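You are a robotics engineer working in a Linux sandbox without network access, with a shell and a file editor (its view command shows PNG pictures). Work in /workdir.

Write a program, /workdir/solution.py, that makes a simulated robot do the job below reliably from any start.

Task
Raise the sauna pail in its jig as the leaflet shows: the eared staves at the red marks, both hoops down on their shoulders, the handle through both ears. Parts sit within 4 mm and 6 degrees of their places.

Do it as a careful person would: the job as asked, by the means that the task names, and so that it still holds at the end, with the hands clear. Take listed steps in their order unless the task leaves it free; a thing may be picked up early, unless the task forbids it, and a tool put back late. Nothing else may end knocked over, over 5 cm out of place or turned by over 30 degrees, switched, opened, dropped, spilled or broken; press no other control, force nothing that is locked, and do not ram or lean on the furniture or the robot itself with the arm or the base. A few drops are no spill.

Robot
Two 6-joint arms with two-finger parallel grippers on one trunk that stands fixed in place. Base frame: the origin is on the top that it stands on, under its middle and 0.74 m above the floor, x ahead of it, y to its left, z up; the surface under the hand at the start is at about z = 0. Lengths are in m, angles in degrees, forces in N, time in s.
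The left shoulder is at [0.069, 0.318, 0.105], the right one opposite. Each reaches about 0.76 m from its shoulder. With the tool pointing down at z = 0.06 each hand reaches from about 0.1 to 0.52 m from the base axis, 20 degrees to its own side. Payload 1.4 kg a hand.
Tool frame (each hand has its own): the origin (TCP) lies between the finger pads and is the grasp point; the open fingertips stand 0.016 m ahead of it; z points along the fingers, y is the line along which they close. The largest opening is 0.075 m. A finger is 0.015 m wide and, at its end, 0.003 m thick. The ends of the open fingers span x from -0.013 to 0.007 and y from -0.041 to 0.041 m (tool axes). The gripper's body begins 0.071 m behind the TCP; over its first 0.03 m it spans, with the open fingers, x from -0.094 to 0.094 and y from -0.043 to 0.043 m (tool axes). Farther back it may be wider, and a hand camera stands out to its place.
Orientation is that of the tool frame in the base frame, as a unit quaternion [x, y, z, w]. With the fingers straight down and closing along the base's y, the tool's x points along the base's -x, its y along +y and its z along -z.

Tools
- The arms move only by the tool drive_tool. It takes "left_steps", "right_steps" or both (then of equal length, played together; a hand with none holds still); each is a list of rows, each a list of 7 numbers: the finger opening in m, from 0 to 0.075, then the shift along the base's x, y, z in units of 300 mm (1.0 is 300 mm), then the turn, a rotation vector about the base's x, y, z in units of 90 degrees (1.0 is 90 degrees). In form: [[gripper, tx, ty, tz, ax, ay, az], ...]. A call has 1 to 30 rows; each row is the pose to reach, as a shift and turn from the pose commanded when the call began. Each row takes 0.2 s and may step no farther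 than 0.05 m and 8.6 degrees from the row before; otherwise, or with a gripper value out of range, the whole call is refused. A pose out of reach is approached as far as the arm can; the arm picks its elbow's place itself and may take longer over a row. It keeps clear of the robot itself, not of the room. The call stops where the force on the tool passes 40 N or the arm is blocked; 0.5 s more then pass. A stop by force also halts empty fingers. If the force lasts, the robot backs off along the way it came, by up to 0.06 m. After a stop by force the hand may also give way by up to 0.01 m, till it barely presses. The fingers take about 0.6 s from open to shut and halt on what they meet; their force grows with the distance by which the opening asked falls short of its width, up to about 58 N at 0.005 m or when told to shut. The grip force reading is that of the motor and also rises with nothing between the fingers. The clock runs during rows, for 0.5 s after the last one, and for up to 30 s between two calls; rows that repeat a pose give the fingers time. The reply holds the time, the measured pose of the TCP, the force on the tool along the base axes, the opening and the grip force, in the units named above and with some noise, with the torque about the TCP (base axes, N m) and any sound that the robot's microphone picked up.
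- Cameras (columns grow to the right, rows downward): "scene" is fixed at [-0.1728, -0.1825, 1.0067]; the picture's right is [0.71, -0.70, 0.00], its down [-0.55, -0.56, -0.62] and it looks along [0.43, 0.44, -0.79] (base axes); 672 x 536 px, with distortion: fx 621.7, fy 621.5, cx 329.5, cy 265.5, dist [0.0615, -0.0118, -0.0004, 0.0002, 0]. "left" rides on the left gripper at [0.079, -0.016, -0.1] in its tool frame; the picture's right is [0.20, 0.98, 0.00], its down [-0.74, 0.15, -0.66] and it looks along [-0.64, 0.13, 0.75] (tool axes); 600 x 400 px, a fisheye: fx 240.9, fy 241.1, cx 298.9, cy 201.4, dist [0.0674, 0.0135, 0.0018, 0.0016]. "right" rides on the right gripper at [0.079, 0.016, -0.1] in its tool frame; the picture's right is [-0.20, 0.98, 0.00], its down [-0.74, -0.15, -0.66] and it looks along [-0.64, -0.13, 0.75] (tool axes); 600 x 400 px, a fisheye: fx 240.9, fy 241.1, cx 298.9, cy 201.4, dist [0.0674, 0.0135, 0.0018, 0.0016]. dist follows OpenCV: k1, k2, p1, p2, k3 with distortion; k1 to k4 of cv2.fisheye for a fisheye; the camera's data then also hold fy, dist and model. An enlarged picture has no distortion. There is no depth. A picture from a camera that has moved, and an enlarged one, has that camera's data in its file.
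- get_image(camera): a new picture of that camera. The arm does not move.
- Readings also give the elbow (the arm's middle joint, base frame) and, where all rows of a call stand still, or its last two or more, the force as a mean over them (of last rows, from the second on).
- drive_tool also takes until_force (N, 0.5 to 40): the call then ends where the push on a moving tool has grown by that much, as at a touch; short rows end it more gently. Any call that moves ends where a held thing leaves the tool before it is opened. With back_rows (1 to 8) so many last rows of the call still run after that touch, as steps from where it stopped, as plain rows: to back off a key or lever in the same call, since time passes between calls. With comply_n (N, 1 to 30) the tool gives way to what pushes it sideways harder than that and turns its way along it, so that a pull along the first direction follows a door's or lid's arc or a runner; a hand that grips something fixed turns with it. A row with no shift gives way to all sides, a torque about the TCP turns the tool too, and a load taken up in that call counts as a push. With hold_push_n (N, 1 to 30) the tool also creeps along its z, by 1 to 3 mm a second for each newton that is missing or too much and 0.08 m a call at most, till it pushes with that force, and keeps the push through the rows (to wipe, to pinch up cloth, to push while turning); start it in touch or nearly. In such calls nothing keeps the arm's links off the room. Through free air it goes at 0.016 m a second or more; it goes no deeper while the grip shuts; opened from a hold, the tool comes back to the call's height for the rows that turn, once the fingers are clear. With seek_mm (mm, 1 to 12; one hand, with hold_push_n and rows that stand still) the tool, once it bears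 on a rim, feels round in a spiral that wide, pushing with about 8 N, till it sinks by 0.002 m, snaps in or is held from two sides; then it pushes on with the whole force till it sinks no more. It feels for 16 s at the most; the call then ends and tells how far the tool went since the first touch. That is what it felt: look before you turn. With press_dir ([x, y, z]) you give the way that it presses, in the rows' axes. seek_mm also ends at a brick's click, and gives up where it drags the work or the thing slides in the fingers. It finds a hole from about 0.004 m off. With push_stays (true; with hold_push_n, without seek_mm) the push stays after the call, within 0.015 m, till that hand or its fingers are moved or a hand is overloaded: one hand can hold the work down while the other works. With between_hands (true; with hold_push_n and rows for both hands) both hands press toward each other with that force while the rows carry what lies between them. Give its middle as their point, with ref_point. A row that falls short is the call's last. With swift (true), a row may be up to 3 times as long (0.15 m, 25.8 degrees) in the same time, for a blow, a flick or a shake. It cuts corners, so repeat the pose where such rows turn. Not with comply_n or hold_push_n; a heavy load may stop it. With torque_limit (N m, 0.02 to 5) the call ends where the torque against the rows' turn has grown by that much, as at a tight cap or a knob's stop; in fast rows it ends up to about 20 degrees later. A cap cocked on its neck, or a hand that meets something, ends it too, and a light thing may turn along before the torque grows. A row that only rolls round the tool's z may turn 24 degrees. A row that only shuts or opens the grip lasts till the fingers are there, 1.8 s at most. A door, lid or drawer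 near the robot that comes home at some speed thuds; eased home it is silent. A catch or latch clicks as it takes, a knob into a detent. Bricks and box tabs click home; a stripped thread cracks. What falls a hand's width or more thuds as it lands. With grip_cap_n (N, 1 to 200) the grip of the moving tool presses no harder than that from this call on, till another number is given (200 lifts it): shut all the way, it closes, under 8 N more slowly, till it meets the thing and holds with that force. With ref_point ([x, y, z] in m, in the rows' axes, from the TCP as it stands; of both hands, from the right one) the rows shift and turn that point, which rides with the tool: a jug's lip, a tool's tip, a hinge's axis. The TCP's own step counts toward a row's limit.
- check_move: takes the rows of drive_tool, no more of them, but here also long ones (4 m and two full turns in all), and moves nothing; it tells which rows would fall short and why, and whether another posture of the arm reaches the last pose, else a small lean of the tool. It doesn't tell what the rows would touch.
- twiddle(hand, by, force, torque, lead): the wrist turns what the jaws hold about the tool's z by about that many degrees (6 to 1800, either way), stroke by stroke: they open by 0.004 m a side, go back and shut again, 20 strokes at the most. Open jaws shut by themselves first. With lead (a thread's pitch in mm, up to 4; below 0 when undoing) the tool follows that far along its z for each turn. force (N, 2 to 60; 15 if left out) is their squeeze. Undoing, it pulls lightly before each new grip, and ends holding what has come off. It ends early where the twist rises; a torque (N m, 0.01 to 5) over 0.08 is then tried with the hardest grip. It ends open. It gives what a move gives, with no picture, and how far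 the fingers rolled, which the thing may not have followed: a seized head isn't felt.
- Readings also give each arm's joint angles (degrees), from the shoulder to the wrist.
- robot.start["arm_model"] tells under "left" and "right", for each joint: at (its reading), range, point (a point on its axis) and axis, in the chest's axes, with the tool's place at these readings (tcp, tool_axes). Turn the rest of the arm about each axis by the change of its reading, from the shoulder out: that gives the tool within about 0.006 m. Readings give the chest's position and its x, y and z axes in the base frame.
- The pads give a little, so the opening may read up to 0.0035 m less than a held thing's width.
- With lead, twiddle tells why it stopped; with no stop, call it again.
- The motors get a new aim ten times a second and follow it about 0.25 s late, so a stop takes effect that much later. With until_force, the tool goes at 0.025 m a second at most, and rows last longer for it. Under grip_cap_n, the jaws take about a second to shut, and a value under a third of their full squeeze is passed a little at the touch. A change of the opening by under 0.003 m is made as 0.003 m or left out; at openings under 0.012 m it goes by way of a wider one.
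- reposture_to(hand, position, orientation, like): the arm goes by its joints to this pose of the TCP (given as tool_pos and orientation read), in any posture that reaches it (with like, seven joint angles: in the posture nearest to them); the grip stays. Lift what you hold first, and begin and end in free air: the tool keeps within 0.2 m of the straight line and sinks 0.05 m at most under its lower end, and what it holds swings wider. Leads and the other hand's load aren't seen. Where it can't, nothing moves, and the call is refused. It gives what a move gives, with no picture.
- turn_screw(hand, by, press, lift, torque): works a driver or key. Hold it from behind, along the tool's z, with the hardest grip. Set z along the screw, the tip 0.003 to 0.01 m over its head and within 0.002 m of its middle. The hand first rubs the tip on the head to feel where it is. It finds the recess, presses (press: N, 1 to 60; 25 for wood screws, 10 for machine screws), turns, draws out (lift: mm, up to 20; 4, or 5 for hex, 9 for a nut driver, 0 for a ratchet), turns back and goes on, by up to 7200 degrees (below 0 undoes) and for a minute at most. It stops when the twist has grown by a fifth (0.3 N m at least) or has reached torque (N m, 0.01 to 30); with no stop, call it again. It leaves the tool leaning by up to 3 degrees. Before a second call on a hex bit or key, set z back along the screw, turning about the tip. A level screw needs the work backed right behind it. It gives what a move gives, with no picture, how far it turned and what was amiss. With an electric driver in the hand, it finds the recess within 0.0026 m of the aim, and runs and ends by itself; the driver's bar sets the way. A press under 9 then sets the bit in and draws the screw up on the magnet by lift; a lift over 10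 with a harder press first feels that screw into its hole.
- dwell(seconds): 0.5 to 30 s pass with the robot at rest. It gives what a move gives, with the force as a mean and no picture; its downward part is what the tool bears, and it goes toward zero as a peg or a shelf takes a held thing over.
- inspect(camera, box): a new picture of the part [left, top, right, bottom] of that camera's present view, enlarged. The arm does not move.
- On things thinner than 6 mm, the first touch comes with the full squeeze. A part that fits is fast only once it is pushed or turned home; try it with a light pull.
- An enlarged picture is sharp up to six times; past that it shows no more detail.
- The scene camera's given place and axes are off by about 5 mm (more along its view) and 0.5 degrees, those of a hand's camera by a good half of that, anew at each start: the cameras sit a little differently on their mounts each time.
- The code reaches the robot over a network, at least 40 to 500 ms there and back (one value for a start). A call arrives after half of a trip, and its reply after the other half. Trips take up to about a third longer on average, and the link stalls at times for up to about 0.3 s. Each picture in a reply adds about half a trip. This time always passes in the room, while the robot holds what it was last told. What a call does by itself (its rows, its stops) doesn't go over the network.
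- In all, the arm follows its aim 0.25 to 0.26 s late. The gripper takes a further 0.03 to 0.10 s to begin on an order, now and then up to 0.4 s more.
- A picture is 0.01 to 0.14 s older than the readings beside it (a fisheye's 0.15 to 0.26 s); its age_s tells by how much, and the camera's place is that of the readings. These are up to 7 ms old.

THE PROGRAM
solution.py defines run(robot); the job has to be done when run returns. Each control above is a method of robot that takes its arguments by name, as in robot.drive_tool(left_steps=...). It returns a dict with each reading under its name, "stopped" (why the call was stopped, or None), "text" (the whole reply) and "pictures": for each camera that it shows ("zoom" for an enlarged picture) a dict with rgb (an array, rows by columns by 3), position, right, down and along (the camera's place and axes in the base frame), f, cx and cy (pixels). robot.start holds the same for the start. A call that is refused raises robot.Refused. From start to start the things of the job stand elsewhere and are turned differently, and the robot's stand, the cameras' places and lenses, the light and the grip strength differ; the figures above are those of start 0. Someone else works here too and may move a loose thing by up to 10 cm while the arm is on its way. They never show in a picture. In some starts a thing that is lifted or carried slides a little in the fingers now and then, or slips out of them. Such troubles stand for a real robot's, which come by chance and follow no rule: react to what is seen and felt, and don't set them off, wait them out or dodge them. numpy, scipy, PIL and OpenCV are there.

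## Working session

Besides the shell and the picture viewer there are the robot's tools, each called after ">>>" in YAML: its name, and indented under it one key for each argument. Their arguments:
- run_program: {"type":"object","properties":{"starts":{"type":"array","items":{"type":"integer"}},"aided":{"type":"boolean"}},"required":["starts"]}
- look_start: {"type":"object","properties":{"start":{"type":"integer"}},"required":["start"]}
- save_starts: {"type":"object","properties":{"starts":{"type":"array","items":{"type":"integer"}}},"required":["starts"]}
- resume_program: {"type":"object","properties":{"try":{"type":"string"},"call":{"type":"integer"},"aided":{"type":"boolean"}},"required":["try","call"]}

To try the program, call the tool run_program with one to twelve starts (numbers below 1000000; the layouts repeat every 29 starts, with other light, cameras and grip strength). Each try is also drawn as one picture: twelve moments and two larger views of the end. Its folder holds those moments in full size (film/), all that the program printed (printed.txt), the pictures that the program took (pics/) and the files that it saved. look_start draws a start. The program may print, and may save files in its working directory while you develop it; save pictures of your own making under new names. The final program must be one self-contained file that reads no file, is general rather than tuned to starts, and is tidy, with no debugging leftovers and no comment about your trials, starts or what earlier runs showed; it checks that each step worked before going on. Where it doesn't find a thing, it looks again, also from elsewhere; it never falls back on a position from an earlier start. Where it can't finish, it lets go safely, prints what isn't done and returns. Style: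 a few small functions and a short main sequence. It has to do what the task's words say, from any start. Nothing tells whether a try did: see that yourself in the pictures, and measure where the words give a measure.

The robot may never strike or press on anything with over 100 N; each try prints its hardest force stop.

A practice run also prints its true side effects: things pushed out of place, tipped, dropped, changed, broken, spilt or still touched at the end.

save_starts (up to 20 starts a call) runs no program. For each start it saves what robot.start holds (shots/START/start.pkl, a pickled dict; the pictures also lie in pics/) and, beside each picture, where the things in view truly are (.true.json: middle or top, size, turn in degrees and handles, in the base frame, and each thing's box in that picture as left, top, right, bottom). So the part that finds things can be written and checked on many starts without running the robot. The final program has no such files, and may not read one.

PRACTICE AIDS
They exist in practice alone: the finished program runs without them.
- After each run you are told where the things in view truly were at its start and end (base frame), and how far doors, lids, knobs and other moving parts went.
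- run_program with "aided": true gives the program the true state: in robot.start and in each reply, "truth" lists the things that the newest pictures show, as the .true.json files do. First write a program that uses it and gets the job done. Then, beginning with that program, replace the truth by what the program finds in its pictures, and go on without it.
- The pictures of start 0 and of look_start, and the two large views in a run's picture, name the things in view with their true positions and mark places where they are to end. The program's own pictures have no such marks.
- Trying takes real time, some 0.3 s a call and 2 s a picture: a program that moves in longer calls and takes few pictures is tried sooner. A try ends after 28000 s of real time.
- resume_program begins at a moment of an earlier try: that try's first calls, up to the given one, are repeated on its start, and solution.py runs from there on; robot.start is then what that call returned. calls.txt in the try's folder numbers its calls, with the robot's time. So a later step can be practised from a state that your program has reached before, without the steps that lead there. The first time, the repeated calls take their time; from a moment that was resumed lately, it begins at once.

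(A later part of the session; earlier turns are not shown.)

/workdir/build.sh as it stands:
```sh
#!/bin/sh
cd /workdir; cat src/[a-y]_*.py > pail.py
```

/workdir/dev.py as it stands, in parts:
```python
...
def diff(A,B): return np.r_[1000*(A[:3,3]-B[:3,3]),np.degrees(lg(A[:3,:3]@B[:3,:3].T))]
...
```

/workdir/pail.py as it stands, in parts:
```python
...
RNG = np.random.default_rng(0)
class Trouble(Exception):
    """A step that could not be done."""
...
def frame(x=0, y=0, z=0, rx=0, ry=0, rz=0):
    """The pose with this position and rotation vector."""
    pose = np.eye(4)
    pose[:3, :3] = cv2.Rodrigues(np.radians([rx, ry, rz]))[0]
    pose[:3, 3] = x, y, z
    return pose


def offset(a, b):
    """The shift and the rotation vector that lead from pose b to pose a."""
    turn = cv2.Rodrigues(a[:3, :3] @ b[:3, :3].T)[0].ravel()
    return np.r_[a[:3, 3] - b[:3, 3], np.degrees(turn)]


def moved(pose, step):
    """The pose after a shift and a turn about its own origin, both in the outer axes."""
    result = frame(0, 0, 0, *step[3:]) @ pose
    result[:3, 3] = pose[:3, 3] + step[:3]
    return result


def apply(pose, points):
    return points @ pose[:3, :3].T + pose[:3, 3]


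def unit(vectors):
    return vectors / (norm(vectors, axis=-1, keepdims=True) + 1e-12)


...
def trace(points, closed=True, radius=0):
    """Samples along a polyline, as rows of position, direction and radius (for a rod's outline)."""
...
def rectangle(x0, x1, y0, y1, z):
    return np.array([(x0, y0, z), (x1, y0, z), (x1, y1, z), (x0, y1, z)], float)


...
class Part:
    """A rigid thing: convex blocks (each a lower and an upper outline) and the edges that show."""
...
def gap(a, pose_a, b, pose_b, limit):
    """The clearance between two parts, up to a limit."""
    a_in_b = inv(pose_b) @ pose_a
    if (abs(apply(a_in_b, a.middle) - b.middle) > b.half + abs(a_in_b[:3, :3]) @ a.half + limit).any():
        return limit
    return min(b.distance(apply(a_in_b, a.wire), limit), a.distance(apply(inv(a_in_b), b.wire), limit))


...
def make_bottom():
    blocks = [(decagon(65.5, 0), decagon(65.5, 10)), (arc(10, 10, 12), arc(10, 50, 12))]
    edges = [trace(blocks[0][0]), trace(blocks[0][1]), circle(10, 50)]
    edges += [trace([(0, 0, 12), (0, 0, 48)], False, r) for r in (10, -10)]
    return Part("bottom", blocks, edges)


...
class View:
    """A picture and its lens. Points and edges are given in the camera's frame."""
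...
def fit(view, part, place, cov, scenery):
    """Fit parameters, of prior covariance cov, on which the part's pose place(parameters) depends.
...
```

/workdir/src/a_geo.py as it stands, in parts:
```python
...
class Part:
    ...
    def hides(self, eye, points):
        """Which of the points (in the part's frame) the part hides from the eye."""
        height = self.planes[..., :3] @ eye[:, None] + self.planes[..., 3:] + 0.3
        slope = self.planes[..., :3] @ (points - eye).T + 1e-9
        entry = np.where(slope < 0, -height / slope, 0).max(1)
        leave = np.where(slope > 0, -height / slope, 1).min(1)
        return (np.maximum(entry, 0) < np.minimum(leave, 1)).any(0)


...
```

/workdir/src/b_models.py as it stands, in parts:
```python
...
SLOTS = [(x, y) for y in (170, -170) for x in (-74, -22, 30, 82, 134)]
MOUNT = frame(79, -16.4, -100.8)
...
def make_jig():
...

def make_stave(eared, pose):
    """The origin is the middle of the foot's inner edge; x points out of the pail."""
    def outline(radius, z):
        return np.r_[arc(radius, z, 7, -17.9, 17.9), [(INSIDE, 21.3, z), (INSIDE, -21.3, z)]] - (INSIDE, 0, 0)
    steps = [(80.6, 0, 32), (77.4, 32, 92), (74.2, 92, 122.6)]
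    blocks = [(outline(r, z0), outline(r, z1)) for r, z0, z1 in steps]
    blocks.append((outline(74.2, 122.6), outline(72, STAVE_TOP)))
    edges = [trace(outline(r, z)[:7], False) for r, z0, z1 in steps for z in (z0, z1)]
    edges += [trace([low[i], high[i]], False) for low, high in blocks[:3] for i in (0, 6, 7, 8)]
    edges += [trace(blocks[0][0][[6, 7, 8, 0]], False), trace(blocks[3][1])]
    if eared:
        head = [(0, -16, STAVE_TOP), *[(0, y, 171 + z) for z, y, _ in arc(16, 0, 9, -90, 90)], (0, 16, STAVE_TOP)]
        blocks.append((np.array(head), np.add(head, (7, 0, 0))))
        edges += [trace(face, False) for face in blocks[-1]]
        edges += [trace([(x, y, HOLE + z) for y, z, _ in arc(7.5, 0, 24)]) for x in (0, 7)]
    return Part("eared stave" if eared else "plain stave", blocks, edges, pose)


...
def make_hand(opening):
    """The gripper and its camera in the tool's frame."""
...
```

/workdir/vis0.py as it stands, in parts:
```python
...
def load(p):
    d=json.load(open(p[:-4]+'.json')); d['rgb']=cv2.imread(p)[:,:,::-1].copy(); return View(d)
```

```bash
cd /workdir; python3 - <<'EOF'
import re
p='src/b_models.py';s=open(p).read()
s=s.replace('''def make_stave(''','''def make_leaflet():
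    face = [(0, -210, 0), (0, 210, 0), (140, 210, 270), (140, -210, 270)]
    tent = rectangle(0, 200, -210, 210, 0), rectangle(140, 144, -210, 210, 270)
    return Part("leaflet", [tent], [trace(face)])


def make_stave(''')
open(p,'w').write(s)
EOF
cat > src/d_arm.py <<'EOF'

# ---------------------------------------------------------------- the arm

JOINTS = [0, 1, 3, 4, 5, 6]
BACKLASH = np.array([0.15, 0.03, 0, 0.05, 0.07, 0.05])
FRICTION = np.array([0.4, 0.85, 0.8, 0.6, 0.7, 0.5])      # how far an aim leads a moving joint
SAG = np.array([0, 0.5, 0, 4, 12, 4])                     # degrees per metre of the hand's lever
STRIDE = np.array([7, 8, 7, 5, 5, 3])                     # about the mm that a degree moves the hand
ROW = np.array([300, 300, 300, 90, 90, 90])


class Arm:
    """The left arm: its kinematics, its errors and a servo that works against joint friction.

    The errors are those of the base's pose, the joints' zeros, their sag and the camera's mount.
    """

    def __init__(self, robot, base):
        start, model = robot.start, robot.start["arm_model"]["left"]
        self.robot, self.base = robot, base
        self.zero, self.limits = np.array(model["at"])[JOINTS], np.array(model["range"])[JOINTS].T
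        self.pivots = 1000 * (np.array(model["point"])[JOINTS] + start["chest position"])
        self.axes = unit(np.array(model["axis"])[JOINTS])
        self.tool = frame(*1000 * np.add(model["tcp"], start["chest position"]))
        self.tool[:3, :3] = np.linalg.multi_dot(np.linalg.svd(np.transpose(model["tool_axes"]))[::2])
        self.error = np.zeros(24)
        self.cov = np.diag(np.square([15, 15, 6, 1, 1, 1, 1, 1, 1, 1.2, 2, 2,
                                      0.01, 1, 1, 3, 4, 4, 2.3, 2.3, 2.3, 0.25, 0.25, 0.25]))
        self.lead = np.array([-FRICTION, FRICTION]) + (0, 0.35, 0, 0, 0, 0)
        self.aim, self.opening = self.tool, 75
        self.motor, self.slack = self.zero, np.zeros(6)
        self.read(start)

    def nominal(self, q):
        """The tool's pose in the base frame by the drawing, and its Jacobian."""
        pose, axes, pivots = np.eye(4), [], []
        for axis, pivot, angle in zip(self.axes, self.pivots, q - self.zero):
            axes.append(pose[:3, :3] @ axis)
            pivots.append(apply(pose, pivot))
            step = frame(0, 0, 0, *axis * angle)
            step[:3, 3] = pivot - step[:3, :3] @ pivot
            pose = pose @ step
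        pose = pose @ self.tool
        return pose, np.c_[np.radians(np.cross(axes, pose[:3, 3] - pivots)), axes].T

    def pose(self, q=None, change=0):
        """The tool's true pose, now or at the joint angles q, with the errors changed by so much."""
        q, error = self.q if q is None else q, self.error + change
        pose, slopes = self.nominal(q)
        levers = -(np.degrees(slopes[2]) + np.cross(slopes[3:].T, pose[:3, :3] @ (-35, 0, -90))[:, 2]) / 1000
        return frame(*error[:6]) @ self.base @ self.nominal(q + error[6:12] + (SAG + error[12:18]) * levers)[0]

    def mount(self, change=0):
        return MOUNT @ frame(*(self.error + change)[18:])

    def slopes(self, q):
        return np.kron(np.eye(2), self.base[:3, :3]) @ self.nominal(q)[1]

    def solve(self, goal, q=None):
        """The joint angles for a pose of the tool, or None where it is out of reach."""
        if q is None:
            local = inv(self.base) @ goal
            bearing = np.degrees(np.arctan2(*(local[:3, 3] - self.pivots[0])[1::-1]))
            roll = np.degrees(np.arctan2(-local[0, 1], local[1, 1])) - bearing
            q = np.array([-bearing, 20, 80, 70, 90, (roll + 180) % 360 - 180])
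        for _ in range(25):
            miss = offset(goal, self.pose(q))
            if norm(miss) < 0.02:
                return q if self.leeway(q) > 1 else None
            step = np.linalg.solve(self.slopes(q), miss)
            q = q + step * min(1, 20 / abs(step).max())
        return None

    def leeway(self, q):
        return min((q - self.limits[0]).min(), (self.limits[1] - q).min())

    def read(self, reply):
        """Take in the readings; the tool's position refines the rounded joint angles."""
        motor = np.array(reply["left_joint angles"])[JOINTS]
        pose, slopes = self.nominal(motor)
        miss, slopes = 1000 * np.array(reply["left_tool_pos"]) - pose[:3, 3], slopes[:3]
        motor += slopes.T @ np.linalg.solve(slopes @ slopes.T + 8 * np.eye(3), miss)
        self.slack = np.clip(self.slack + (self.motor - motor) / 0.15, -1, 1)
        self.motor, self.q = motor, motor + BACKLASH * self.slack
        self.width, self.force = 1000 * reply["left_opening"], np.array(reply["left_contact_force"])

    def drive(self, aims, **options):
        """Command these joint angles one after the other, as rows of poses."""
        poses = [self.aim]
        for aim in aims:
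            last, step = poses[-1], offset(self.nominal(aim)[0], poses[-1])
            count = int(max(norm(step[:3]) / 45, norm(step[3:]) / 8)) + 1
            poses += [moved(last, step * (i + 1) / count) for i in range(count)]
        for first in range(1, len(poses), 30):
            rows = [[self.opening / 1000, *(offset(p, self.aim) / ROW).tolist()] for p in poses[first:first + 30]]
            reply = self.robot.drive_tool(left_steps=rows, **options)
            self.aim = poses[first + len(rows) - 1]
            self.read(reply)
            if reply["stopped"]:
                self.aim = self.nominal(self.motor)[0]
                raise Trouble("the arm was stopped: " + reply["stopped"])

    def follow(self, path, learn=True):
        """Drive through joint angles; each aim leads its joint by what friction takes."""
        ways = np.clip(np.diff([self.q, *path], axis=0) / 0.03, -1, 1)
        aims = path + self.lead.mean(0) + ways * np.ptp(self.lead, axis=0) / 2
        self.drive([*aims, aims[-1]])
        driven = np.flatnonzero(abs(ways[-1]) == 1)
        if len(path) > 1:
            self.slack[driven] = -ways[-1, driven]
            self.q = self.motor + BACKLASH * self.slack
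        if learn:
            self.lead[(ways[-1, driven] > 0).astype(int), driven] += np.clip((path[-1] - self.q)[driven], -0.5, 0.5) / 2

    def rest(self, opening=None):
        """Stand with no pull on the joints, and set the fingers' opening."""
        self.opening = self.opening if opening is None else opening
        self.drive([self.motor + self.lead.mean(0)] * (1 if opening is None else 5))

    def line(self, goal, stride=6, learn=True):
        """Move the tool along a straight line."""
        start, path = self.pose(), [self.q]
        step = offset(goal, start)
        count = int(norm(step * (1, 1, 1, 3, 3, 3)) / stride) + 1
        for i in range(count):
            path.append(self.solve(moved(start, step * (i + 1) / count), path[-1]))
            if path[-1] is None:
                raise Trouble("a pose is out of reach")
        self.follow(np.array(path[1:]), learn)

    def settle(self, goal, point=np.eye(4), weights=(1, 1, 1, 1.5, 1.5, 1.5), tolerance=0.7):
        """Bring a frame that rides on the tool to the goal, moving as few joints as will do."""
        for _ in range(14):
            def miss(q):
                return weights * offset(inv(goal) @ self.pose(q) @ point, np.eye(4))
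            now = miss(self.q)
            if norm(now) < tolerance:
                break
            slopes = np.transpose([100 * (miss(self.q + 0.01 * e) - now) for e in np.eye(6)])
            options = []
            for used in list(itertools.product((0, 1), repeat=6))[1:]:
                step = -np.linalg.lstsq(slopes * used, now, rcond=None)[0]
                options.append((np.sum((now + slopes @ step) ** 2) + np.sum((0.06 * slopes * used) ** 2), step))
            step = min(options, key=lambda option: option[0])[1]
            self.follow(np.array([np.clip(self.q + step, *(self.limits + [[1], [-1]]))]))
        return norm(miss(self.q))


def route(start, goal, free):
    """Joint angles from start to goal along which free(q) holds (RRT-connect, then shortcuts)."""
    def steps(a, b):
        return np.linspace(a, b, int(norm((b - a) * STRIDE) / 8) + 2)[1:]

    def grow(tree, target):
        near = np.argmin([norm((branch[-1] - target) * STRIDE) for branch in tree])
        way = list(itertools.takewhile(free, steps(tree[near][-1], target)))
        tree += [tree[near] + [q] for q in way[:3:-5][::-1]]
        return tree[near] + [target] if way and np.allclose(way[-1], target) else None

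    trees, low, high = ([[start]], [[goal]]), np.minimum(start, goal), np.maximum(start, goal)
    for attempt in range(600):
        side = attempt % 2
        if attempt:
            spread = np.array([10, 15, 20, 25, 15, 15]) * min(2, 0.5 + attempt / 60)
            grow(trees[side], RNG.uniform(low - spread, high + spread))
        joined = grow(trees[1 - side], trees[side][-1][-1])
        if joined:
            path = trees[side][-1] + joined[-2::-1]
            path = path[::-1] if side else path
            break
    else:
        raise Trouble("no free way was found")
    path = np.vstack([start, *[steps(a, b) for a, b in zip(path, path[1:])]])
    for _ in range(25 if attempt else 0):
        i, j = sorted(RNG.choice(len(path), 2, replace=False))
        if all(map(free, RNG.permutation(steps(path[i], path[j])))):
            path = np.vstack([path[:i + 1], steps(path[i], path[j]), path[j + 1:]])
    return path[:0:-2][::-1]

EOF
cat > src/e_cell.py <<'EOF'

# ---------------------------------------------------------------- the workplace

DOWN = frame(ry=180)
DRIFT = np.diag(np.square([0] * 6 + [0.06] * 6 + [0] * 12))
ON_TABLE = (5, 5, 1, 0.3, 0.3, 4)
FOUND = 0.6


def table_spots(reach, spacing=5):
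    return np.array([(x, y, 0.0) for x in range(-reach, reach, spacing) for y in range(-reach, reach, spacing)])


def looking(arm, x, y, z, lean, roll=0):
    """A tool pose at this place that leans away from the arm's base."""
    bearing = np.degrees(np.arctan2(*((x, y, z) - apply(arm.base, arm.pivots[0]))[1::-1]))
    return frame(x, y, z, rz=bearing) @ frame(ry=-lean) @ frame(rz=roll) @ DOWN


class Cell:
    """What stands where, what the hand holds, and the means to look and to move among it."""

    def __init__(self, robot):
        self.robot, self.jig, self.held = robot, make_jig(), None
        self.staves = [make_stave(x == SLOTS[-1][0], frame(x + 7.3, y, 6, rz=180)) for x, y in SLOTS]
        self.parts = [self.jig, *self.staves]
        self.hand = make_hand(75)
        self.arm = Arm(robot, np.eye(4))

    def scenery(self, world, part, pose):
        """All things with their poses in the hand camera's frame; the one part takes this pose."""
        tool = inv(self.arm.mount())
        things = [(p, world @ p.pose) for p in self.parts] + [(p, tool @ p.pose) for p in (self.hand, self.held) if p]
        return [(p, place) for p, place in things if p is not part] + [(part, pose)]

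    def camera(self, change=0):
        return self.arm.pose(change=change) @ self.arm.mount(change)

    def look(self):
        """Take a picture with the hand camera and calibrate the arm on the jig in it."""
        self.view = View(self.robot.get_image(camera="left")["pictures"]["left"])
        self.arm.cov = self.arm.cov + DRIFT
        return self.calibrate(self.jig, lambda z: inv(self.camera(z)))

    def calibrate(self, part, place):
        def scenery(pose):
            return self.scenery(pose, part, pose) if part is self.jig else [(part, pose)][:0]
        change, cov, share = fit(self.view, part, place, self.arm.cov, scenery)
        if share > FOUND:
            self.arm.error, self.arm.cov = self.arm.error + change, cov
        return share > FOUND

    def locate(self, part, spread):
        """Refine a part's pose in the last picture; the spread is that of its present guess."""
        world = inv(self.camera())
        guess = (inv(self.arm.mount()) if part is self.held else world) @ part.pose
        change, _, share = fit(self.view, part, lambda z: guess @ frame(*z), np.diag(np.square(spread)),
                               lambda pose: self.scenery(world, part, pose))
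        if share > FOUND:
            part.pose = part.pose @ frame(*change)
        return share > FOUND

    def clearance(self, pose, riders, limit=15, skip=()):
        """How near the riders (parts with their poses in the tool's frame) come to anything."""
        for rider, place in riders:
            place = pose @ place
            limit = min(limit, (rider.wire @ place[2, :3]).min() + place[2, 3])
            for part in self.parts:
                if part not in skip and limit > 0:
                    limit = gap(rider, place, part, part.pose, limit)
        return limit

    def travel(self, goal, margin=10):
        """Take the tool to a pose by a way that keeps the margin, as far as the ends allow."""
        arm = self.arm
        ends = [arm.q, arm.solve(goal)]
        if ends[1] is None:
            raise Trouble("a pose is out of reach")
        riders = [(p, p.pose) for p in (self.hand, self.held) if p]
        room = [self.clearance(arm.pose(q), riders, margin) for q in ends]

        def free(q):
            need = min(margin, *[0.8 * r - 1 + 0.15 * norm((q - end) * STRIDE) for r, end in zip(room, ends)])
            return arm.leeway(q) > 0.5 and self.clearance(arm.pose(q), riders, need + 1) > need
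        arm.follow(route(*ends, free))

    def set_fingers(self, opening):
        self.arm.rest(opening)
        self.hand = make_hand(self.arm.width)

EOF
./build.sh; cat > t_off.py <<'EOF'
from pail import *
import pail,pickle,sys,time
np.set_printoptions(precision=2,suppress=True,linewidth=200)
_fit=fit
def fitp(view,part,*a):
    t=time.time();r=_fit(view,part,*a);print('  ',part.name,round(r[2],2),round(time.time()-t,2),end='');return r
pail.fit=fitp
class R: pass
for run in sys.argv[1:]:
    log=pickle.load(open(f'runs/{run}/log.pkl','rb'));r=R();r.start=log[0][2];c=Cell(r);c.arm.base=frame(-312,-342,0)
    c.view=View(r.start['pictures']['left']);c.calibrate(c.hand,lambda z:inv(c.arm.mount(z)));print(c.arm.error[18:])
    for n,k,o in log[1:]:
        if 'left_tool_pos' in o: c.arm.read(o)
        if n!='get_image': continue
        r.get_image=lambda **k:o;P=c.arm.pose();c.look();print(c.arm.q.round(0),offset(c.arm.pose(),P))
    print(c.arm.error.reshape(4,6))
EOF
python3 t_off.py 007_start10
```

```text
   hand 0.96 0.05[ 0.49  2.08 -2.16 -0.04  0.02 -0.05]
   jig 0 0.01[ -9.   7.  97.  75.  91. -10.] [0. 0. 0. 0. 0. 0.]
   jig 0 0.01[ -9.   8.  97.  75.  91. -10.] [0. 0. 0. 0. 0. 0.]
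   jig 0 0.01[-9.  8. 97. 75. 91. -9.] [0. 0. 0. 0. 0. 0.]
   jig 0 0.01[-9.  8. 97. 76. 91. -9.] [0. 0. 0. 0. 0. 0.]
   jig 0 0.01[-9.  8. 97. 76. 91. -9.] [0. 0. 0. 0. 0. 0.]
   jig 0 0.01[-9.  8. 97. 76. 91. -9.] [0. 0. 0. 0. 0. 0.]
   jig 0 0.01[-9.  8. 97. 76. 91. -9.] [0. 0. 0. 0. 0. 0.]
   jig 0 0.01[-8.  9. 97. 76. 91. -9.] [0. 0. 0. 0. 0. 0.]
   jig 0 0.01[-8.  9. 96. 76. 91. -8.] [0. 0. 0. 0. 0. 0.]
   jig 0 0.01[-8.  9. 96. 76. 91. -8.] [0. 0. 0. 0. 0. 0.]
   jig 0 0.01[-8.  9. 96. 76. 91. -8.] [0. 0. 0. 0. 0. 0.]
   jig 0 0.01[-8.  9. 96. 76. 91. -8.] [0. 0. 0. 0. 0. 0.]
   jig 0 0.01[-8.  9. 96. 76. 91. -8.] [0. 0. 0. 0. 0. 0.]
   jig 0 0.01[-8.  9. 96. 76. 91. -8.] [0. 0. 0. 0. 0. 0.]
   jig 0 0.01[-8.  9. 96. 76. 91. -8.] [0. 0. 0. 0. 0. 0.]
   jig 0 0.01[-8.  9. 96. 76. 91. -8.] [0. 0. 0. 0. 0. 0.]
   jig 0 0.01[-8.  9. 96. 76. 91. -8.] [0. 0. 0. 0. 0. 0.]
   jig 0 0.01[-8.  9. 96. 76. 91. -8.] [0. 0. 0. 0. 0. 0.]
   jig 0 0.01[-8.  9. 96. 76. 91. -8.] [0. 0. 0. 0. 0. 0.]
   jig 0 0.01[-9.  9. 97. 76. 91. -9.] [0. 0. 0. 0. 0. 0.]
   jig 0 0.01[-9.  9. 97. 75. 91. -9.] [0. 0. 0. 0. 0. 0.]
   jig 0 0.01[-9.  8. 97. 75. 90. -9.] [0. 0. 0. 0. 0. 0.]
   jig 0 0.01[-9.  8. 97. 75. 90. -9.] [0. 0. 0. 0. 0. 0.]
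   jig 0 0.01[-9.  8. 97. 75. 90. -9.] [0. 0. 0. 0. 0. 0.]
   jig 0 0.01[-9.  8. 97. 75. 91. -9.] [0. 0. 0. 0. 0. 0.]
   jig 0 0.01[-9.  8. 97. 75. 91. -9.] [0. 0. 0. 0. 0. 0.]
   jig 0 0.01[-9.  8. 97. 75. 91. -9.] [0. 0. 0. 0. 0. 0.]
   jig 0 0.01[-9.  8. 97. 75. 91. -9.] [0. 0. 0. 0. 0. 0.]
   jig 0 0.01[-9.  8. 97. 75. 91. -9.] [0. 0. 0. 0. 0. 0.]
   jig 0 0.01[-9.  8. 97. 76. 91. -9.] [0. 0. 0. 0. 0. 0.]
   jig 0 0.01[-9.  4. 96. 81. 90. -9.] [0. 0. 0. 0. 0. 0.]
   jig 0 0.01[-17.   3.  96.  81.  91.  32.] [0. 0. 0. 0. 0. 0.]
   jig 0 0.01[-21.  -2. 101.  81.  91.  68.] [0. 0. 0. 0. 0. 0.]
   jig 0 0.01[-11.   3.  96.  81.  90.  -9.] [0. 0. 0. 0. 0. 0.]
   jig 0 0.01[ -4.   1.  99.  81.  90. -53.] [0. 0. 0. 0. 0. 0.]
   jig 0 0.01[ -2.  -6. 105.  81.  90. -91.] [0. 0. 0. 0. 0. 0.]
   jig 0 0.01[ -2. -19. 114.  85.  90. -91.] [0. 0. 0. 0. 0. 0.]
   jig 0 0.01[-12.  -9. 108.  82.  90. -13.] [0. 0. 0. 0. 0. 0.]
   jig 0 0.01[-27. -14. 111.  83.  90.  62.] [0. 0. 0. 0. 0. 0.]
   jig 0 0.01[-18.   9.  90.  82.  90.  72.] [0. 0. 0. 0. 0. 0.]
   jig 0 0.01[ -2.   7.  92.  82.  90. -91.] [0. 0. 0. 0. 0. 0.]
   jig 0 0.01[ 10.   0.  98.  82.  90. -50.] [0. 0. 0. 0. 0. 0.]
   jig 0 0.01[-29.   6.  92.  82.  90.  30.] [0. 0. 0. 0. 0. 0.]
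   jig 0 0.01[-9. -4. 88. 79. 91. -8.] [0. 0. 0. 0. 0. 0.]
   jig 0 0.0[-32.  12.  65.  87. 108.  46.] [0. 0. 0. 0. 0. 0.]
   jig 0 0.0[-31.  13.  66.  75. 109.  47.] [0. 0. 0. 0. 0. 0.]
   jig 0 0.0[-50.  -2.  88.  80.  97.  31.] [0. 0. 0. 0. 0. 0.]
   jig 0 0.01[ -5.  -5.  85.  79.  90. -12.] [0. 0. 0. 0. 0. 0.]
   jig 0 0.0[ 39. -10.  98.  85.  78. -58.] [0. 0. 0. 0. 0. 0.]
   jig 0 0.0[ 22.   4.  78.  82.  67. -75.] [0. 0. 0. 0. 0. 0.]
[[ 0.    0.    0.    0.    0.    0.  ]
 [ 0.    0.    0.    0.    0.    0.  ]
 [ 0.    0.    0.    0.    0.    0.  ]
 [ 0.49  2.08 -2.16 -0.04  0.02 -0.05]]
```

```bash
cd /workdir; sed -i 's/return (np.maximum(entry, 0) < np.minimum(leave, 1)).any(0)/return ((entry > 0) \& (entry < np.minimum(leave, 1))).any(0)/' src/a_geo.py; ./build.sh; python3 t_off.py 007_start10 007_start2 | awk 'NR<5|| (NR>28&&NR<60) || NR>84'
```

```text
   hand 0.96 0.04[ 0.49  2.08 -2.16 -0.04  0.02 -0.05]
   jig 0.89 0.3[ -9.   7.  97.  75.  91. -10.] [12.05 -7.97  0.13 -1.26 -0.93  3.03]
   jig 0.9 0.15[ -9.   8.  97.  75.  91. -10.] [ 0.13 -0.03  0.07 -0.   -0.02  0.02]
   jig 0.88 0.16[-9.  8. 97. 75. 91. -9.] [ 0.02 -0.07 -0.05  0.01  0.02 -0.08]
   jig 0.89 0.21[-9.  8. 97. 75. 91. -9.] [-0.05 -0.02  0.01 -0.04  0.    0.07]
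   jig 0.89 0.2[-9.  8. 97. 75. 91. -9.] [-0.05 -0.09  0.12 -0.01 -0.02 -0.05]
   jig 0.9 0.17[-9.  8. 97. 76. 91. -9.] [-0.14  0.04 -0.18 -0.02  0.04  0.06]
   jig 0.88 0.15[-9.  4. 96. 81. 90. -9.] [ 0.34  0.52  0.04  0.07 -0.06 -0.05]
   jig 0.84 0.15[-17.   3.  96.  81.  91.  32.] [-0.52 -0.43  0.12  0.01 -0.02 -0.08]
   jig 0.76 0.15[-21.  -2. 101.  81.  91.  68.] [-0.4  -0.43 -0.2  -0.07  0.13  0.01]
   jig 0.86 0.16[-11.   3.  96.  81.  90.  -9.] [-0.2   0.17 -0.12  0.03  0.05  0.02]
   jig 0.89 0.16[ -4.   1.  99.  81.  90. -53.] [-0.3   0.02 -0.33 -0.03  0.09 -0.01]
   jig 0.85 0.15[ -2.  -6. 105.  81.  90. -91.] [-0.04 -0.02  0.19 -0.02 -0.04  0.02]
   jig 0.84 0.15[ -2. -19. 114.  85.  90. -91.] [-0.17  0.49 -0.2  -0.01 -0.03 -0.03]
   jig 0.86 0.15[-12.  -9. 108.  82.  90. -13.] [ 0.34  0.07  0.02  0.   -0.   -0.06]
   jig 0.81 0.13[-27. -14. 111.  83.  90.  62.] [ 0.39 -0.06  0.5   0.06 -0.19 -0.  ]
   jig 0.81 0.14[-18.   9.  90.  82.  90.  72.] [-0.34 -0.25 -0.35 -0.05  0.15  0.02]
   jig 0.84 0.14[ -2.   7.  92.  82.  90. -91.] [-0.03 -0.08  0.08  0.01  0.    0.04]
   jig 0.83 0.14[ 10.   0.  98.  82.  90. -50.] [ 0.14  0.09  0.04  0.16 -0.03 -0.07]
   jig 0.84 0.13[-29.   6.  92.  82.  90.  30.] [ 0.18  0.21  0.2  -0.01 -0.08  0.04]
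   jig 0.87 0.14[-9. -4. 88. 79. 91. -8.] [ 0.27 -0.01  0.11  0.02 -0.1  -0.06]
   jig 0.92 0.11[-32.  12.  65.  87. 108.  46.] [ 0.34 -0.43  0.08 -0.03 -0.06 -0.06]
   jig 0.87 0.1[-31.  13.  66.  75. 109.  47.] [ 0.3   0.03  0.16  0.04 -0.09  0.01]
   jig 0.91 0.1[-50.  -2.  88.  80.  97.  31.] [-0.52 -0.21 -0.45 -0.08  0.13  0.02]
   jig 0.85 0.13[ -5.  -5.  85.  79.  90. -12.] [-0.14 -0.2   0.27 -0.09 -0.05  0.03]
   jig 0.93 0.1[ 39. -10.  98.  85.  78. -58.] [-0.82  0.31 -0.7   0.26  0.09 -0.1 ]
   jig 0.95 0.09[ 22.   4.  78.  82.  67. -75.] [-0.23 -0.6   0.31 -0.1   0.03 -0.03]
[[12.47 -3.86  0.23 -0.02 -0.54  0.28]
 [-0.02 -0.24  0.1   0.08 -1.36  2.47]
 [ 0.    0.57 -0.4  -2.48 -0.58  0.32]
 [ 0.15  1.61 -1.77 -0.22  0.16 -0.14]]
   hand 0.96 0.06[ 1.52  1.22  2.12 -0.08 -0.03 -0.21]
   jig 0.91 0.32[-10.   7.  97.  75.  91. -10.] [12.74 -7.19 -0.39 -1.17 -1.9  -1.5 ]
   jig 0.92 0.15[-10.   7.  97.  75.  91. -10.] [-0.01 -0.07  0.03  0.   -0.01 -0.02]
   jig 0.92 0.15[-9.  8. 97. 75. 91. -9.] [ 0.1  -0.3  -0.37 -0.03  0.04 -0.09]
   jig 0.92 0.16[-9.  9. 97. 75. 90. -9.] [-0.06  0.21  0.18  0.02 -0.03  0.08]
   jig 0.92 0.16[-9.  9. 97. 75. 90. -9.] [-0.03 -0.03  0.04 -0.   -0.01  0.  ]
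   jig 0.9 0.16[-9.  4. 96. 81. 90. -9.] [ 0.14 -0.24 -0.03  0.05  0.01 -0.18]
   jig 0.88 0.16[-17.   3.  96.  81.  90.  32.] [-1.39 -0.38 -0.05 -0.07  0.14 -0.01]
   jig 0.84 0.15[-21.  -2. 101.  81.  90.  68.] [-0.27 -0.51 -0.1  -0.15  0.08 -0.02]
   jig 0.91 0.18[-10.   3.  96.  81.  90.  -9.] [ 0.26 -0.15 -0.12 -0.03 -0.01 -0.05]
   jig 0.91 0.24[ -4.   0.  99.  81.  90. -53.] [-0.16 -0.15 -0.26 -0.13  0.06  0.03]
   jig 0.88 0.17[ -2.  -6. 104.  81.  90. -91.] [-0.32  0.17 -0.23 -0.03  0.09  0.02]
   jig 0.86 0.15[ -2. -19. 115.  84.  90. -91.] [ 0.13  0.33 -0.07 -0.   -0.07 -0.08]
   jig 0.83 0.15[-12. -10. 108.  82.  90. -13.] [ 0.16  0.36  0.06  0.05  0.   -0.05]
   jig 0.87 0.14[-27. -14. 111.  82.  90.  62.] [ 0.18 -0.    0.46  0.01 -0.16  0.05]
   jig 0.85 0.14[-18.   9.  90.  82.  90.  72.] [-0.35 -0.45 -0.27 -0.06  0.15 -0.03]
   jig 0.88 0.14[ -2.   8.  91.  82.  90. -91.] [ 0.1  -0.13  0.37  0.01 -0.06 -0.  ]
   jig 0.88 0.14[ 10.   0.  98.  82.  90. -50.] [-0.06  0.16 -0.11  0.16  0.03 -0.02]
   jig 0.87 0.13[-29.   6.  91.  82.  90.  30.] [ 0.01  0.33 -0.06 -0.01 -0.01  0.03]
   jig 0.88 0.13[-9. -4. 88. 78. 90. -8.] [ 0.76 -0.27  0.51  0.02 -0.19 -0.13]
   jig 0.92 0.1[-32.  12.  64.  87. 108.  46.] [ 0.08 -0.05  0.09  0.01 -0.02 -0.01]
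   jig 0.89 0.1[-31.  12.  68.  74. 109.  47.] [ 0.25 -0.05  0.08  0.02 -0.04  0.  ]
   jig 0.95 0.11[-50.  -2.  89.  80.  97.  31.] [-0.14 -0.34 -0.34 -0.13  0.02 -0.03]
   jig 0.87 0.14[ -5.  -6.  86.  79.  90. -13.] [-0.23  0.51  0.06  0.08  0.    0.06]
   jig 0.87 0.12[ 39. -10.  99.  84.  78. -58.] [-0.69  0.14 -0.86  0.22  0.17 -0.02]
   jig 0.97 0.09[ 22.   5.  76.  83.  67. -75.] [-0.1  -0.44  0.64 -0.12 -0.06 -0.03]
[[ 9.21 -6.92  1.54 -0.06 -0.62  0.34]
 [-0.13  0.06  0.23 -0.87 -1.6  -2.44]
 [ 0.    0.26 -0.67 -2.68 -0.95  0.05]
 [ 0.68  0.33  2.64 -0.46  0.33 -0.25]]
```

```bash
cd /workdir; cat > t_grasp.py <<'EOF'
from pail import *
import pickle,sys,time
np.set_printoptions(precision=1,suppress=True,linewidth=200)
class R: pass
r=R();r.start=pickle.load(open('shots/0/start.pkl','rb'));c=Cell(r);c.arm.base=frame(-300,-350,-3);a=c.arm
lf=make_leaflet();lf.pose=frame(190,-20);c.parts.append(lf)
b=make_bottom();b.pose=frame(z=22);c.parts.append(b)
def seat(t): return frame(rz=t)@frame(66.2,0,12)
def grasp(top,thick,side,tilt,shift,depth): return frame(thick/2,shift*side,top-depth,rz=90*side)@DOWN@frame(ry=-tilt)
hand=make_hand(20)
def rate(s,t,g):
    cl=15;le=99
    for P in (s.pose,moved(s.pose,np.array([0,0,30,0,0,0])),seat(t)@frame(10,0,26),seat(t)):
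        q=a.solve(P@g)
        if q is None: return -9,-9
        le=min(le,a.leeway(q));cl=c.clearance(P@g,[(hand,np.eye(4))],cl,skip=[s])
    return cl,le
plan=[(4,90),(9,270),(0,126),(5,234),(1,162),(6,198),(3,18),(8,342),(2,54),(7,306)]
for i,t in plan:
    for j in ([i] if i in(4,9) else [k for k in range(i//5*5,i//5*5+4) if c.staves[k].pose[2,3]<8]):
        s=c.staves[j];ear=j in(4,9);out=[]
        for side in(1,-1):
          for tilt in (-30,-20,-10,0,10,20,30,40,50,60):
            best=(-9,-9)
            for shift in (-6,0,6,12):
              for depth in ((10,20) if ear else (3,)):
                g=grasp(187 if ear else 125,7 if ear else 8.2,side,tilt,shift,depth);x=rate(s,t,g)
                best=max(best,(round(float(x[0]),1),round(float(x[1])),shift,depth))
            if best[0]>-3: out.append(f'{side}/{tilt}:{best}')
        print(t,'slot',j,' '.join(out).replace(', ',','))
    c.staves[i].pose=seat(t)
g=grasp(125,8,1,30,0,3);print(g[:3,2],apply(g,MOUNT[:3,3]))
EOF
time python3 t_grasp.py
```

```text
90 slot 4 -1/40:(15.0,6,12,20) -1/50:(15.0,17,12,20) -1/60:(15.0,28,12,20)
270 slot 9 1/60:(15.0,2,12,20)
126 slot 0 -1/20:(-1.9,19,0,3) -1/30:(-0.6,28,6,3) -1/40:(6.0,34,-6,3) -1/50:(10.0,33,-6,3) -1/60:(9.2,25,-6,3)
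126 slot 1 -1/30:(-2.4,25,-6,3)
126 slot 2 -1/20:(-1.9,15,0,3) -1/30:(-0.6,23,6,3) -1/40:(6.0,29,-6,3) -1/50:(6.9,33,-6,3) -1/60:(-0.2,25,12,3)
126 slot 3 -1/20:(-1.9,10,0,3) -1/30:(-0.6,18,6,3) -1/40:(6.0,25,-6,3) -1/50:(10.0,32,-6,3) -1/60:(9.2,25,-6,3)
234 slot 5 1/20:(-1.9,11,0,3) 1/30:(-0.6,15,6,3) 1/40:(6.0,13,-6,3) 1/50:(10.0,11,-6,3) 1/60:(9.2,6,-6,3) -1/-30:(8.9,7,12,3)
234 slot 6 1/20:(-1.2,13,12,3) 1/30:(-0.1,13,-6,3) 1/40:(3.5,14,-6,3) 1/50:(5.5,14,-6,3)
234 slot 7 1/30:(-0.2,13,-6,3)
234 slot 8 1/20:(-1.9,8,0,3) 1/30:(-0.6,11,6,3) 1/40:(6.0,12,-6,3) 1/50:(10.0,12,-6,3) 1/60:(9.2,11,-6,3) -1/-30:(15.0,8,12,3)
162 slot 1 -1/0:(0.9,2,0,3) -1/30:(-2.4,12,-6,3) -1/40:(-0.4,17,12,3) -1/50:(-0.2,11,0,3) -1/60:(-0.8,5,0,3)
162 slot 2 -1/10:(3.1,6,-6,3) -1/20:(8.2,10,-6,3) -1/30:(9.8,12,-6,3) -1/40:(9.5,12,-6,3) -1/50:(6.9,9,-6,3) -1/60:(0.2,13,12,3)
162 slot 3 1/-30:(3.0,3,12,3) 1/-20:(5.7,4,6,3) 1/-10:(11.7,2,0,3) -1/10:(3.1,1,-6,3) -1/20:(8.2,10,-6,3) -1/30:(9.8,12,-6,3) -1/40:(11.1,12,-6,3) -1/50:(10.0,9,-6,3) -1/60:(9.2,1,-6,3)
198 slot 6 1/10:(0.9,1,6,3)
198 slot 7 
198 slot 8 1/10:(1.3,1,6,3)
18 slot 2 -1/10:(13.2,2,-6,3) -1/20:(13.2,3,6,3) -1/30:(13.1,1,6,3)
18 slot 3 -1/10:(14.1,1,-6,3) -1/20:(15.0,3,6,3) -1/30:(14.4,2,12,3)
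342 slot 7 1/0:(4.6,2,-6,3) 1/30:(-0.2,12,-6,3) -1/0:(0.9,3,-6,3)
342 slot 8 1/10:(5.8,4,-6,3) 1/20:(8.2,8,-6,3) 1/30:(6.2,10,-6,3) 1/40:(0.6,15,12,3) 1/50:(-0.1,12,-6,3) -1/0:(0.9,3,12,3)
54 slot 2 1/-30:(-0.0,8,12,3) -1/10:(4.6,7,0,3) -1/20:(2.4,13,6,3) -1/30:(-2.0,19,12,3)
306 slot 7 1/0:(4.6,3,-6,3) 1/30:(-0.2,13,-6,3)
[ 0.   0.5 -0.9] [  20.4 -118.8  169.8]
real	0m17.323s
user	0m17.476s
sys	0m0.032s
```

```bash
cd /workdir; cat > t_grasp2.py <<'EOF'
from pail import *
import pickle,sys,time,functools
class R: pass
r=R();r.start=pickle.load(open('shots/0/start.pkl','rb'));c=Cell(r);c.arm.base=frame(-300,-350,-3);a=c.arm
lf=make_leaflet();lf.pose=frame(190,-20)
def seat(t): return frame(rz=t)@frame(66.2,0,12)
def grasp(top,thick,side,tilt,shift,depth): return frame(thick/2,shift*side,top-depth,rz=90*side)@DOWN@frame(ry=-tilt)
hand=make_hand(20);TH=[90,270,126,162,198,234,306,342,18,54]
obs={('r',i):(s,s.pose) for i,s in enumerate(c.staves)}
obs.update({('j',t):(c.staves[4 if t in(90,270) else 0],seat(t)) for t in TH});obs['l']=(lf,lf.pose)
G=[(side,tilt,shift,depth) for side in(1,-1) for tilt in range(-30,61,5) for shift in(-10,-5,0,5,10) for depth in(1,6,12)]
def ev(Ps,g):
    le=99;cl={}
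    for P in Ps:
        q=a.solve(P@g)
        if q is None: return None
        le=min(le,a.leeway(q))
    for k,(o,p) in obs.items(): cl[k]=min(gap(hand,P@g,o,p,12) for P in Ps)
    return le,cl
up=np.array([0,0,28,0,0,0])
A={(i,g):ev([c.staves[i].pose,moved(c.staves[i].pose,up)],grasp(125,8.2,*g)) for i in range(10) if i not in(4,9) for g in G}
B={(t,g):ev([seat(t)@frame(4,0,21),seat(t)],grasp(125,8.2,*g)) for t in TH[2:] for g in G}
pickle.dump((A,B,G),open('AB.pkl','wb'))
EOF
time python3 t_grasp2.py; cat > t_grasp3.py <<'EOF'
import pickle,functools,sys
A,B,G=pickle.load(open('AB.pkl','rb'))
SL=[0,1,2,3,5,6,7,8];NEAR=[126,162,198,234];FAR=[306,342,18,54]
def best(i,t,used,placed):
    ob=[('r',k) for k in SL if k not in used and k!=i]+[('j',k) for k in (90,270,*placed)]+['l'];b=(-9,)
    for g in G:
        x,y=A[i,g],B[t,g]
        if x and y:
            cl=min(min(x[1][k],y[1][k]) for k in ob);le=min(x[0],y[0])
            b=max(b,(min(cl,1.3*le+1,8)-.01*abs(g[1])-.03*abs(g[2])+.02*g[3],round(float(cl),1),round(float(le),1),g))
    return b
@functools.cache
def go(used,placed):
    if len(placed)==8: return 0,[]
    out=(1e9,[])
    for t in (NEAR if len(placed)<4 else FAR):
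        if t in placed: continue
        closing=all((t+d)%360 in (90,270,*placed) for d in(36,-36))
        for i in SL:
            if i in used: continue
            b=best(i,t,used,placed)
            if b[0]<1: continue
            c,p=go(used|{i},placed|{t});out=min(out,(c+(8-b[0])**2+float(sys.argv[1])*closing,[(t,i,closing,b[1:])]+p))
    return out
c,p=go(frozenset(),frozenset());print(c)
for x in p: print(x)
EOF
time python3 t_grasp3.py 30;  python3 t_grasp3.py 0
```

```text
78.8377760651612
(126, 0, False, (8.6, 31.0, (-1, 50, -5, 12)))
(234, 6, False, (7.3, 13.2, (1, 45, -10, 1)))
(198, 5, False, (9.5, 3.0, (-1, -5, 0, 12)))
(162, 2, True, (8.8, 11.8, (-1, 25, -5, 1)))
(54, 1, False, (5.8, 3.5, (-1, 0, -10, 6)))
(18, 3, False, (11.3, 6.1, (-1, 15, 0, 12)))
(306, 7, False, (7.0, 4.5, (1, 0, 0, 6)))
(342, 8, True, (8.8, 9.0, (1, 25, -5, 1)))
18.837776065161204
(126, 0, False, (8.6, 31.0, (-1, 50, -5, 12)))
(234, 6, False, (7.3, 13.2, (1, 45, -10, 1)))
(198, 5, False, (9.5, 3.0, (-1, -5, 0, 12)))
(162, 2, True, (8.8, 11.8, (-1, 25, -5, 1)))
(54, 1, False, (5.8, 3.5, (-1, 0, -10, 6)))
(18, 3, False, (11.3, 6.1, (-1, 15, 0, 12)))
(306, 7, False, (7.0, 4.5, (1, 0, 0, 6)))
(342, 8, True, (8.8, 9.0, (1, 25, -5, 1)))
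real	1m4.334s
user	1m4.368s
sys	0m0.084s

real	0m3.717s
user	0m3.777s
sys	0m0.020s
```

```bash
cd /workdir; sed -e '/^A=/,$d' t_grasp2.py > t_g4.py; cat >> t_g4.py <<'EOF'
up=np.array([0,0,27,0,0,0])
for i,t in((4,90),(9,270)):
  for side in(1,-1):
    for tilt in range(-50,61,10):
      out=[]
      for depth in(25,35,42):
        for shift in(0,8):
          g=grasp(187,7,side,tilt,shift,depth)
          x=ev([c.staves[i].pose,moved(c.staves[i].pose,up)],g);y=ev([seat(t)@frame(4,0,21),seat(t)],g)
          if x and y: out.append(f"d{depth}s{shift}: le {x[0]:.0f}/{y[0]:.0f} cl {min(min(x[1][k],y[1][k]) for k in x[1] if k!=('r',i) and k[0]!='j'):.0f}")
      if out: print(t,side,tilt,out)
EOF
python3 t_g4.py
```

```text
90 -1 30 ['d35s0: le 1/24 cl 12', 'd35s8: le 1/25 cl 12', 'd42s0: le 4/26 cl 12', 'd42s8: le 4/26 cl 12']
90 -1 40 ['d25s0: le 8/31 cl 12', 'd25s8: le 9/32 cl 12', 'd35s0: le 11/33 cl 12', 'd35s8: le 12/34 cl 12', 'd42s0: le 13/35 cl 12', 'd42s8: le 14/36 cl 12']
90 -1 50 ['d25s0: le 18/41 cl 12', 'd25s8: le 19/42 cl 12', 'd35s0: le 20/43 cl 12', 'd35s8: le 21/44 cl 12', 'd42s0: le 22/44 cl 12', 'd42s8: le 23/46 cl 12']
90 -1 60 ['d25s0: le 28/41 cl 12', 'd25s8: le 29/41 cl 12', 'd35s0: le 30/39 cl 12', 'd35s8: le 31/39 cl 12', 'd42s0: le 30/37 cl 12', 'd42s8: le 31/37 cl 12']
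270 1 40 ['d35s8: le 2/36 cl 12', 'd42s0: le 3/37 cl 12', 'd42s8: le 4/38 cl 12']
270 1 50 ['d25s8: le 2/44 cl 12', 'd35s0: le 3/41 cl 12', 'd35s8: le 4/42 cl 12', 'd42s0: le 4/40 cl 12', 'd42s8: le 6/40 cl 12']
270 1 60 ['d25s8: le 2/35 cl 12', 'd35s0: le 3/33 cl 12', 'd35s8: le 5/33 cl 12', 'd42s0: le 4/31 cl 12', 'd42s8: le 7/31 cl 12']
```

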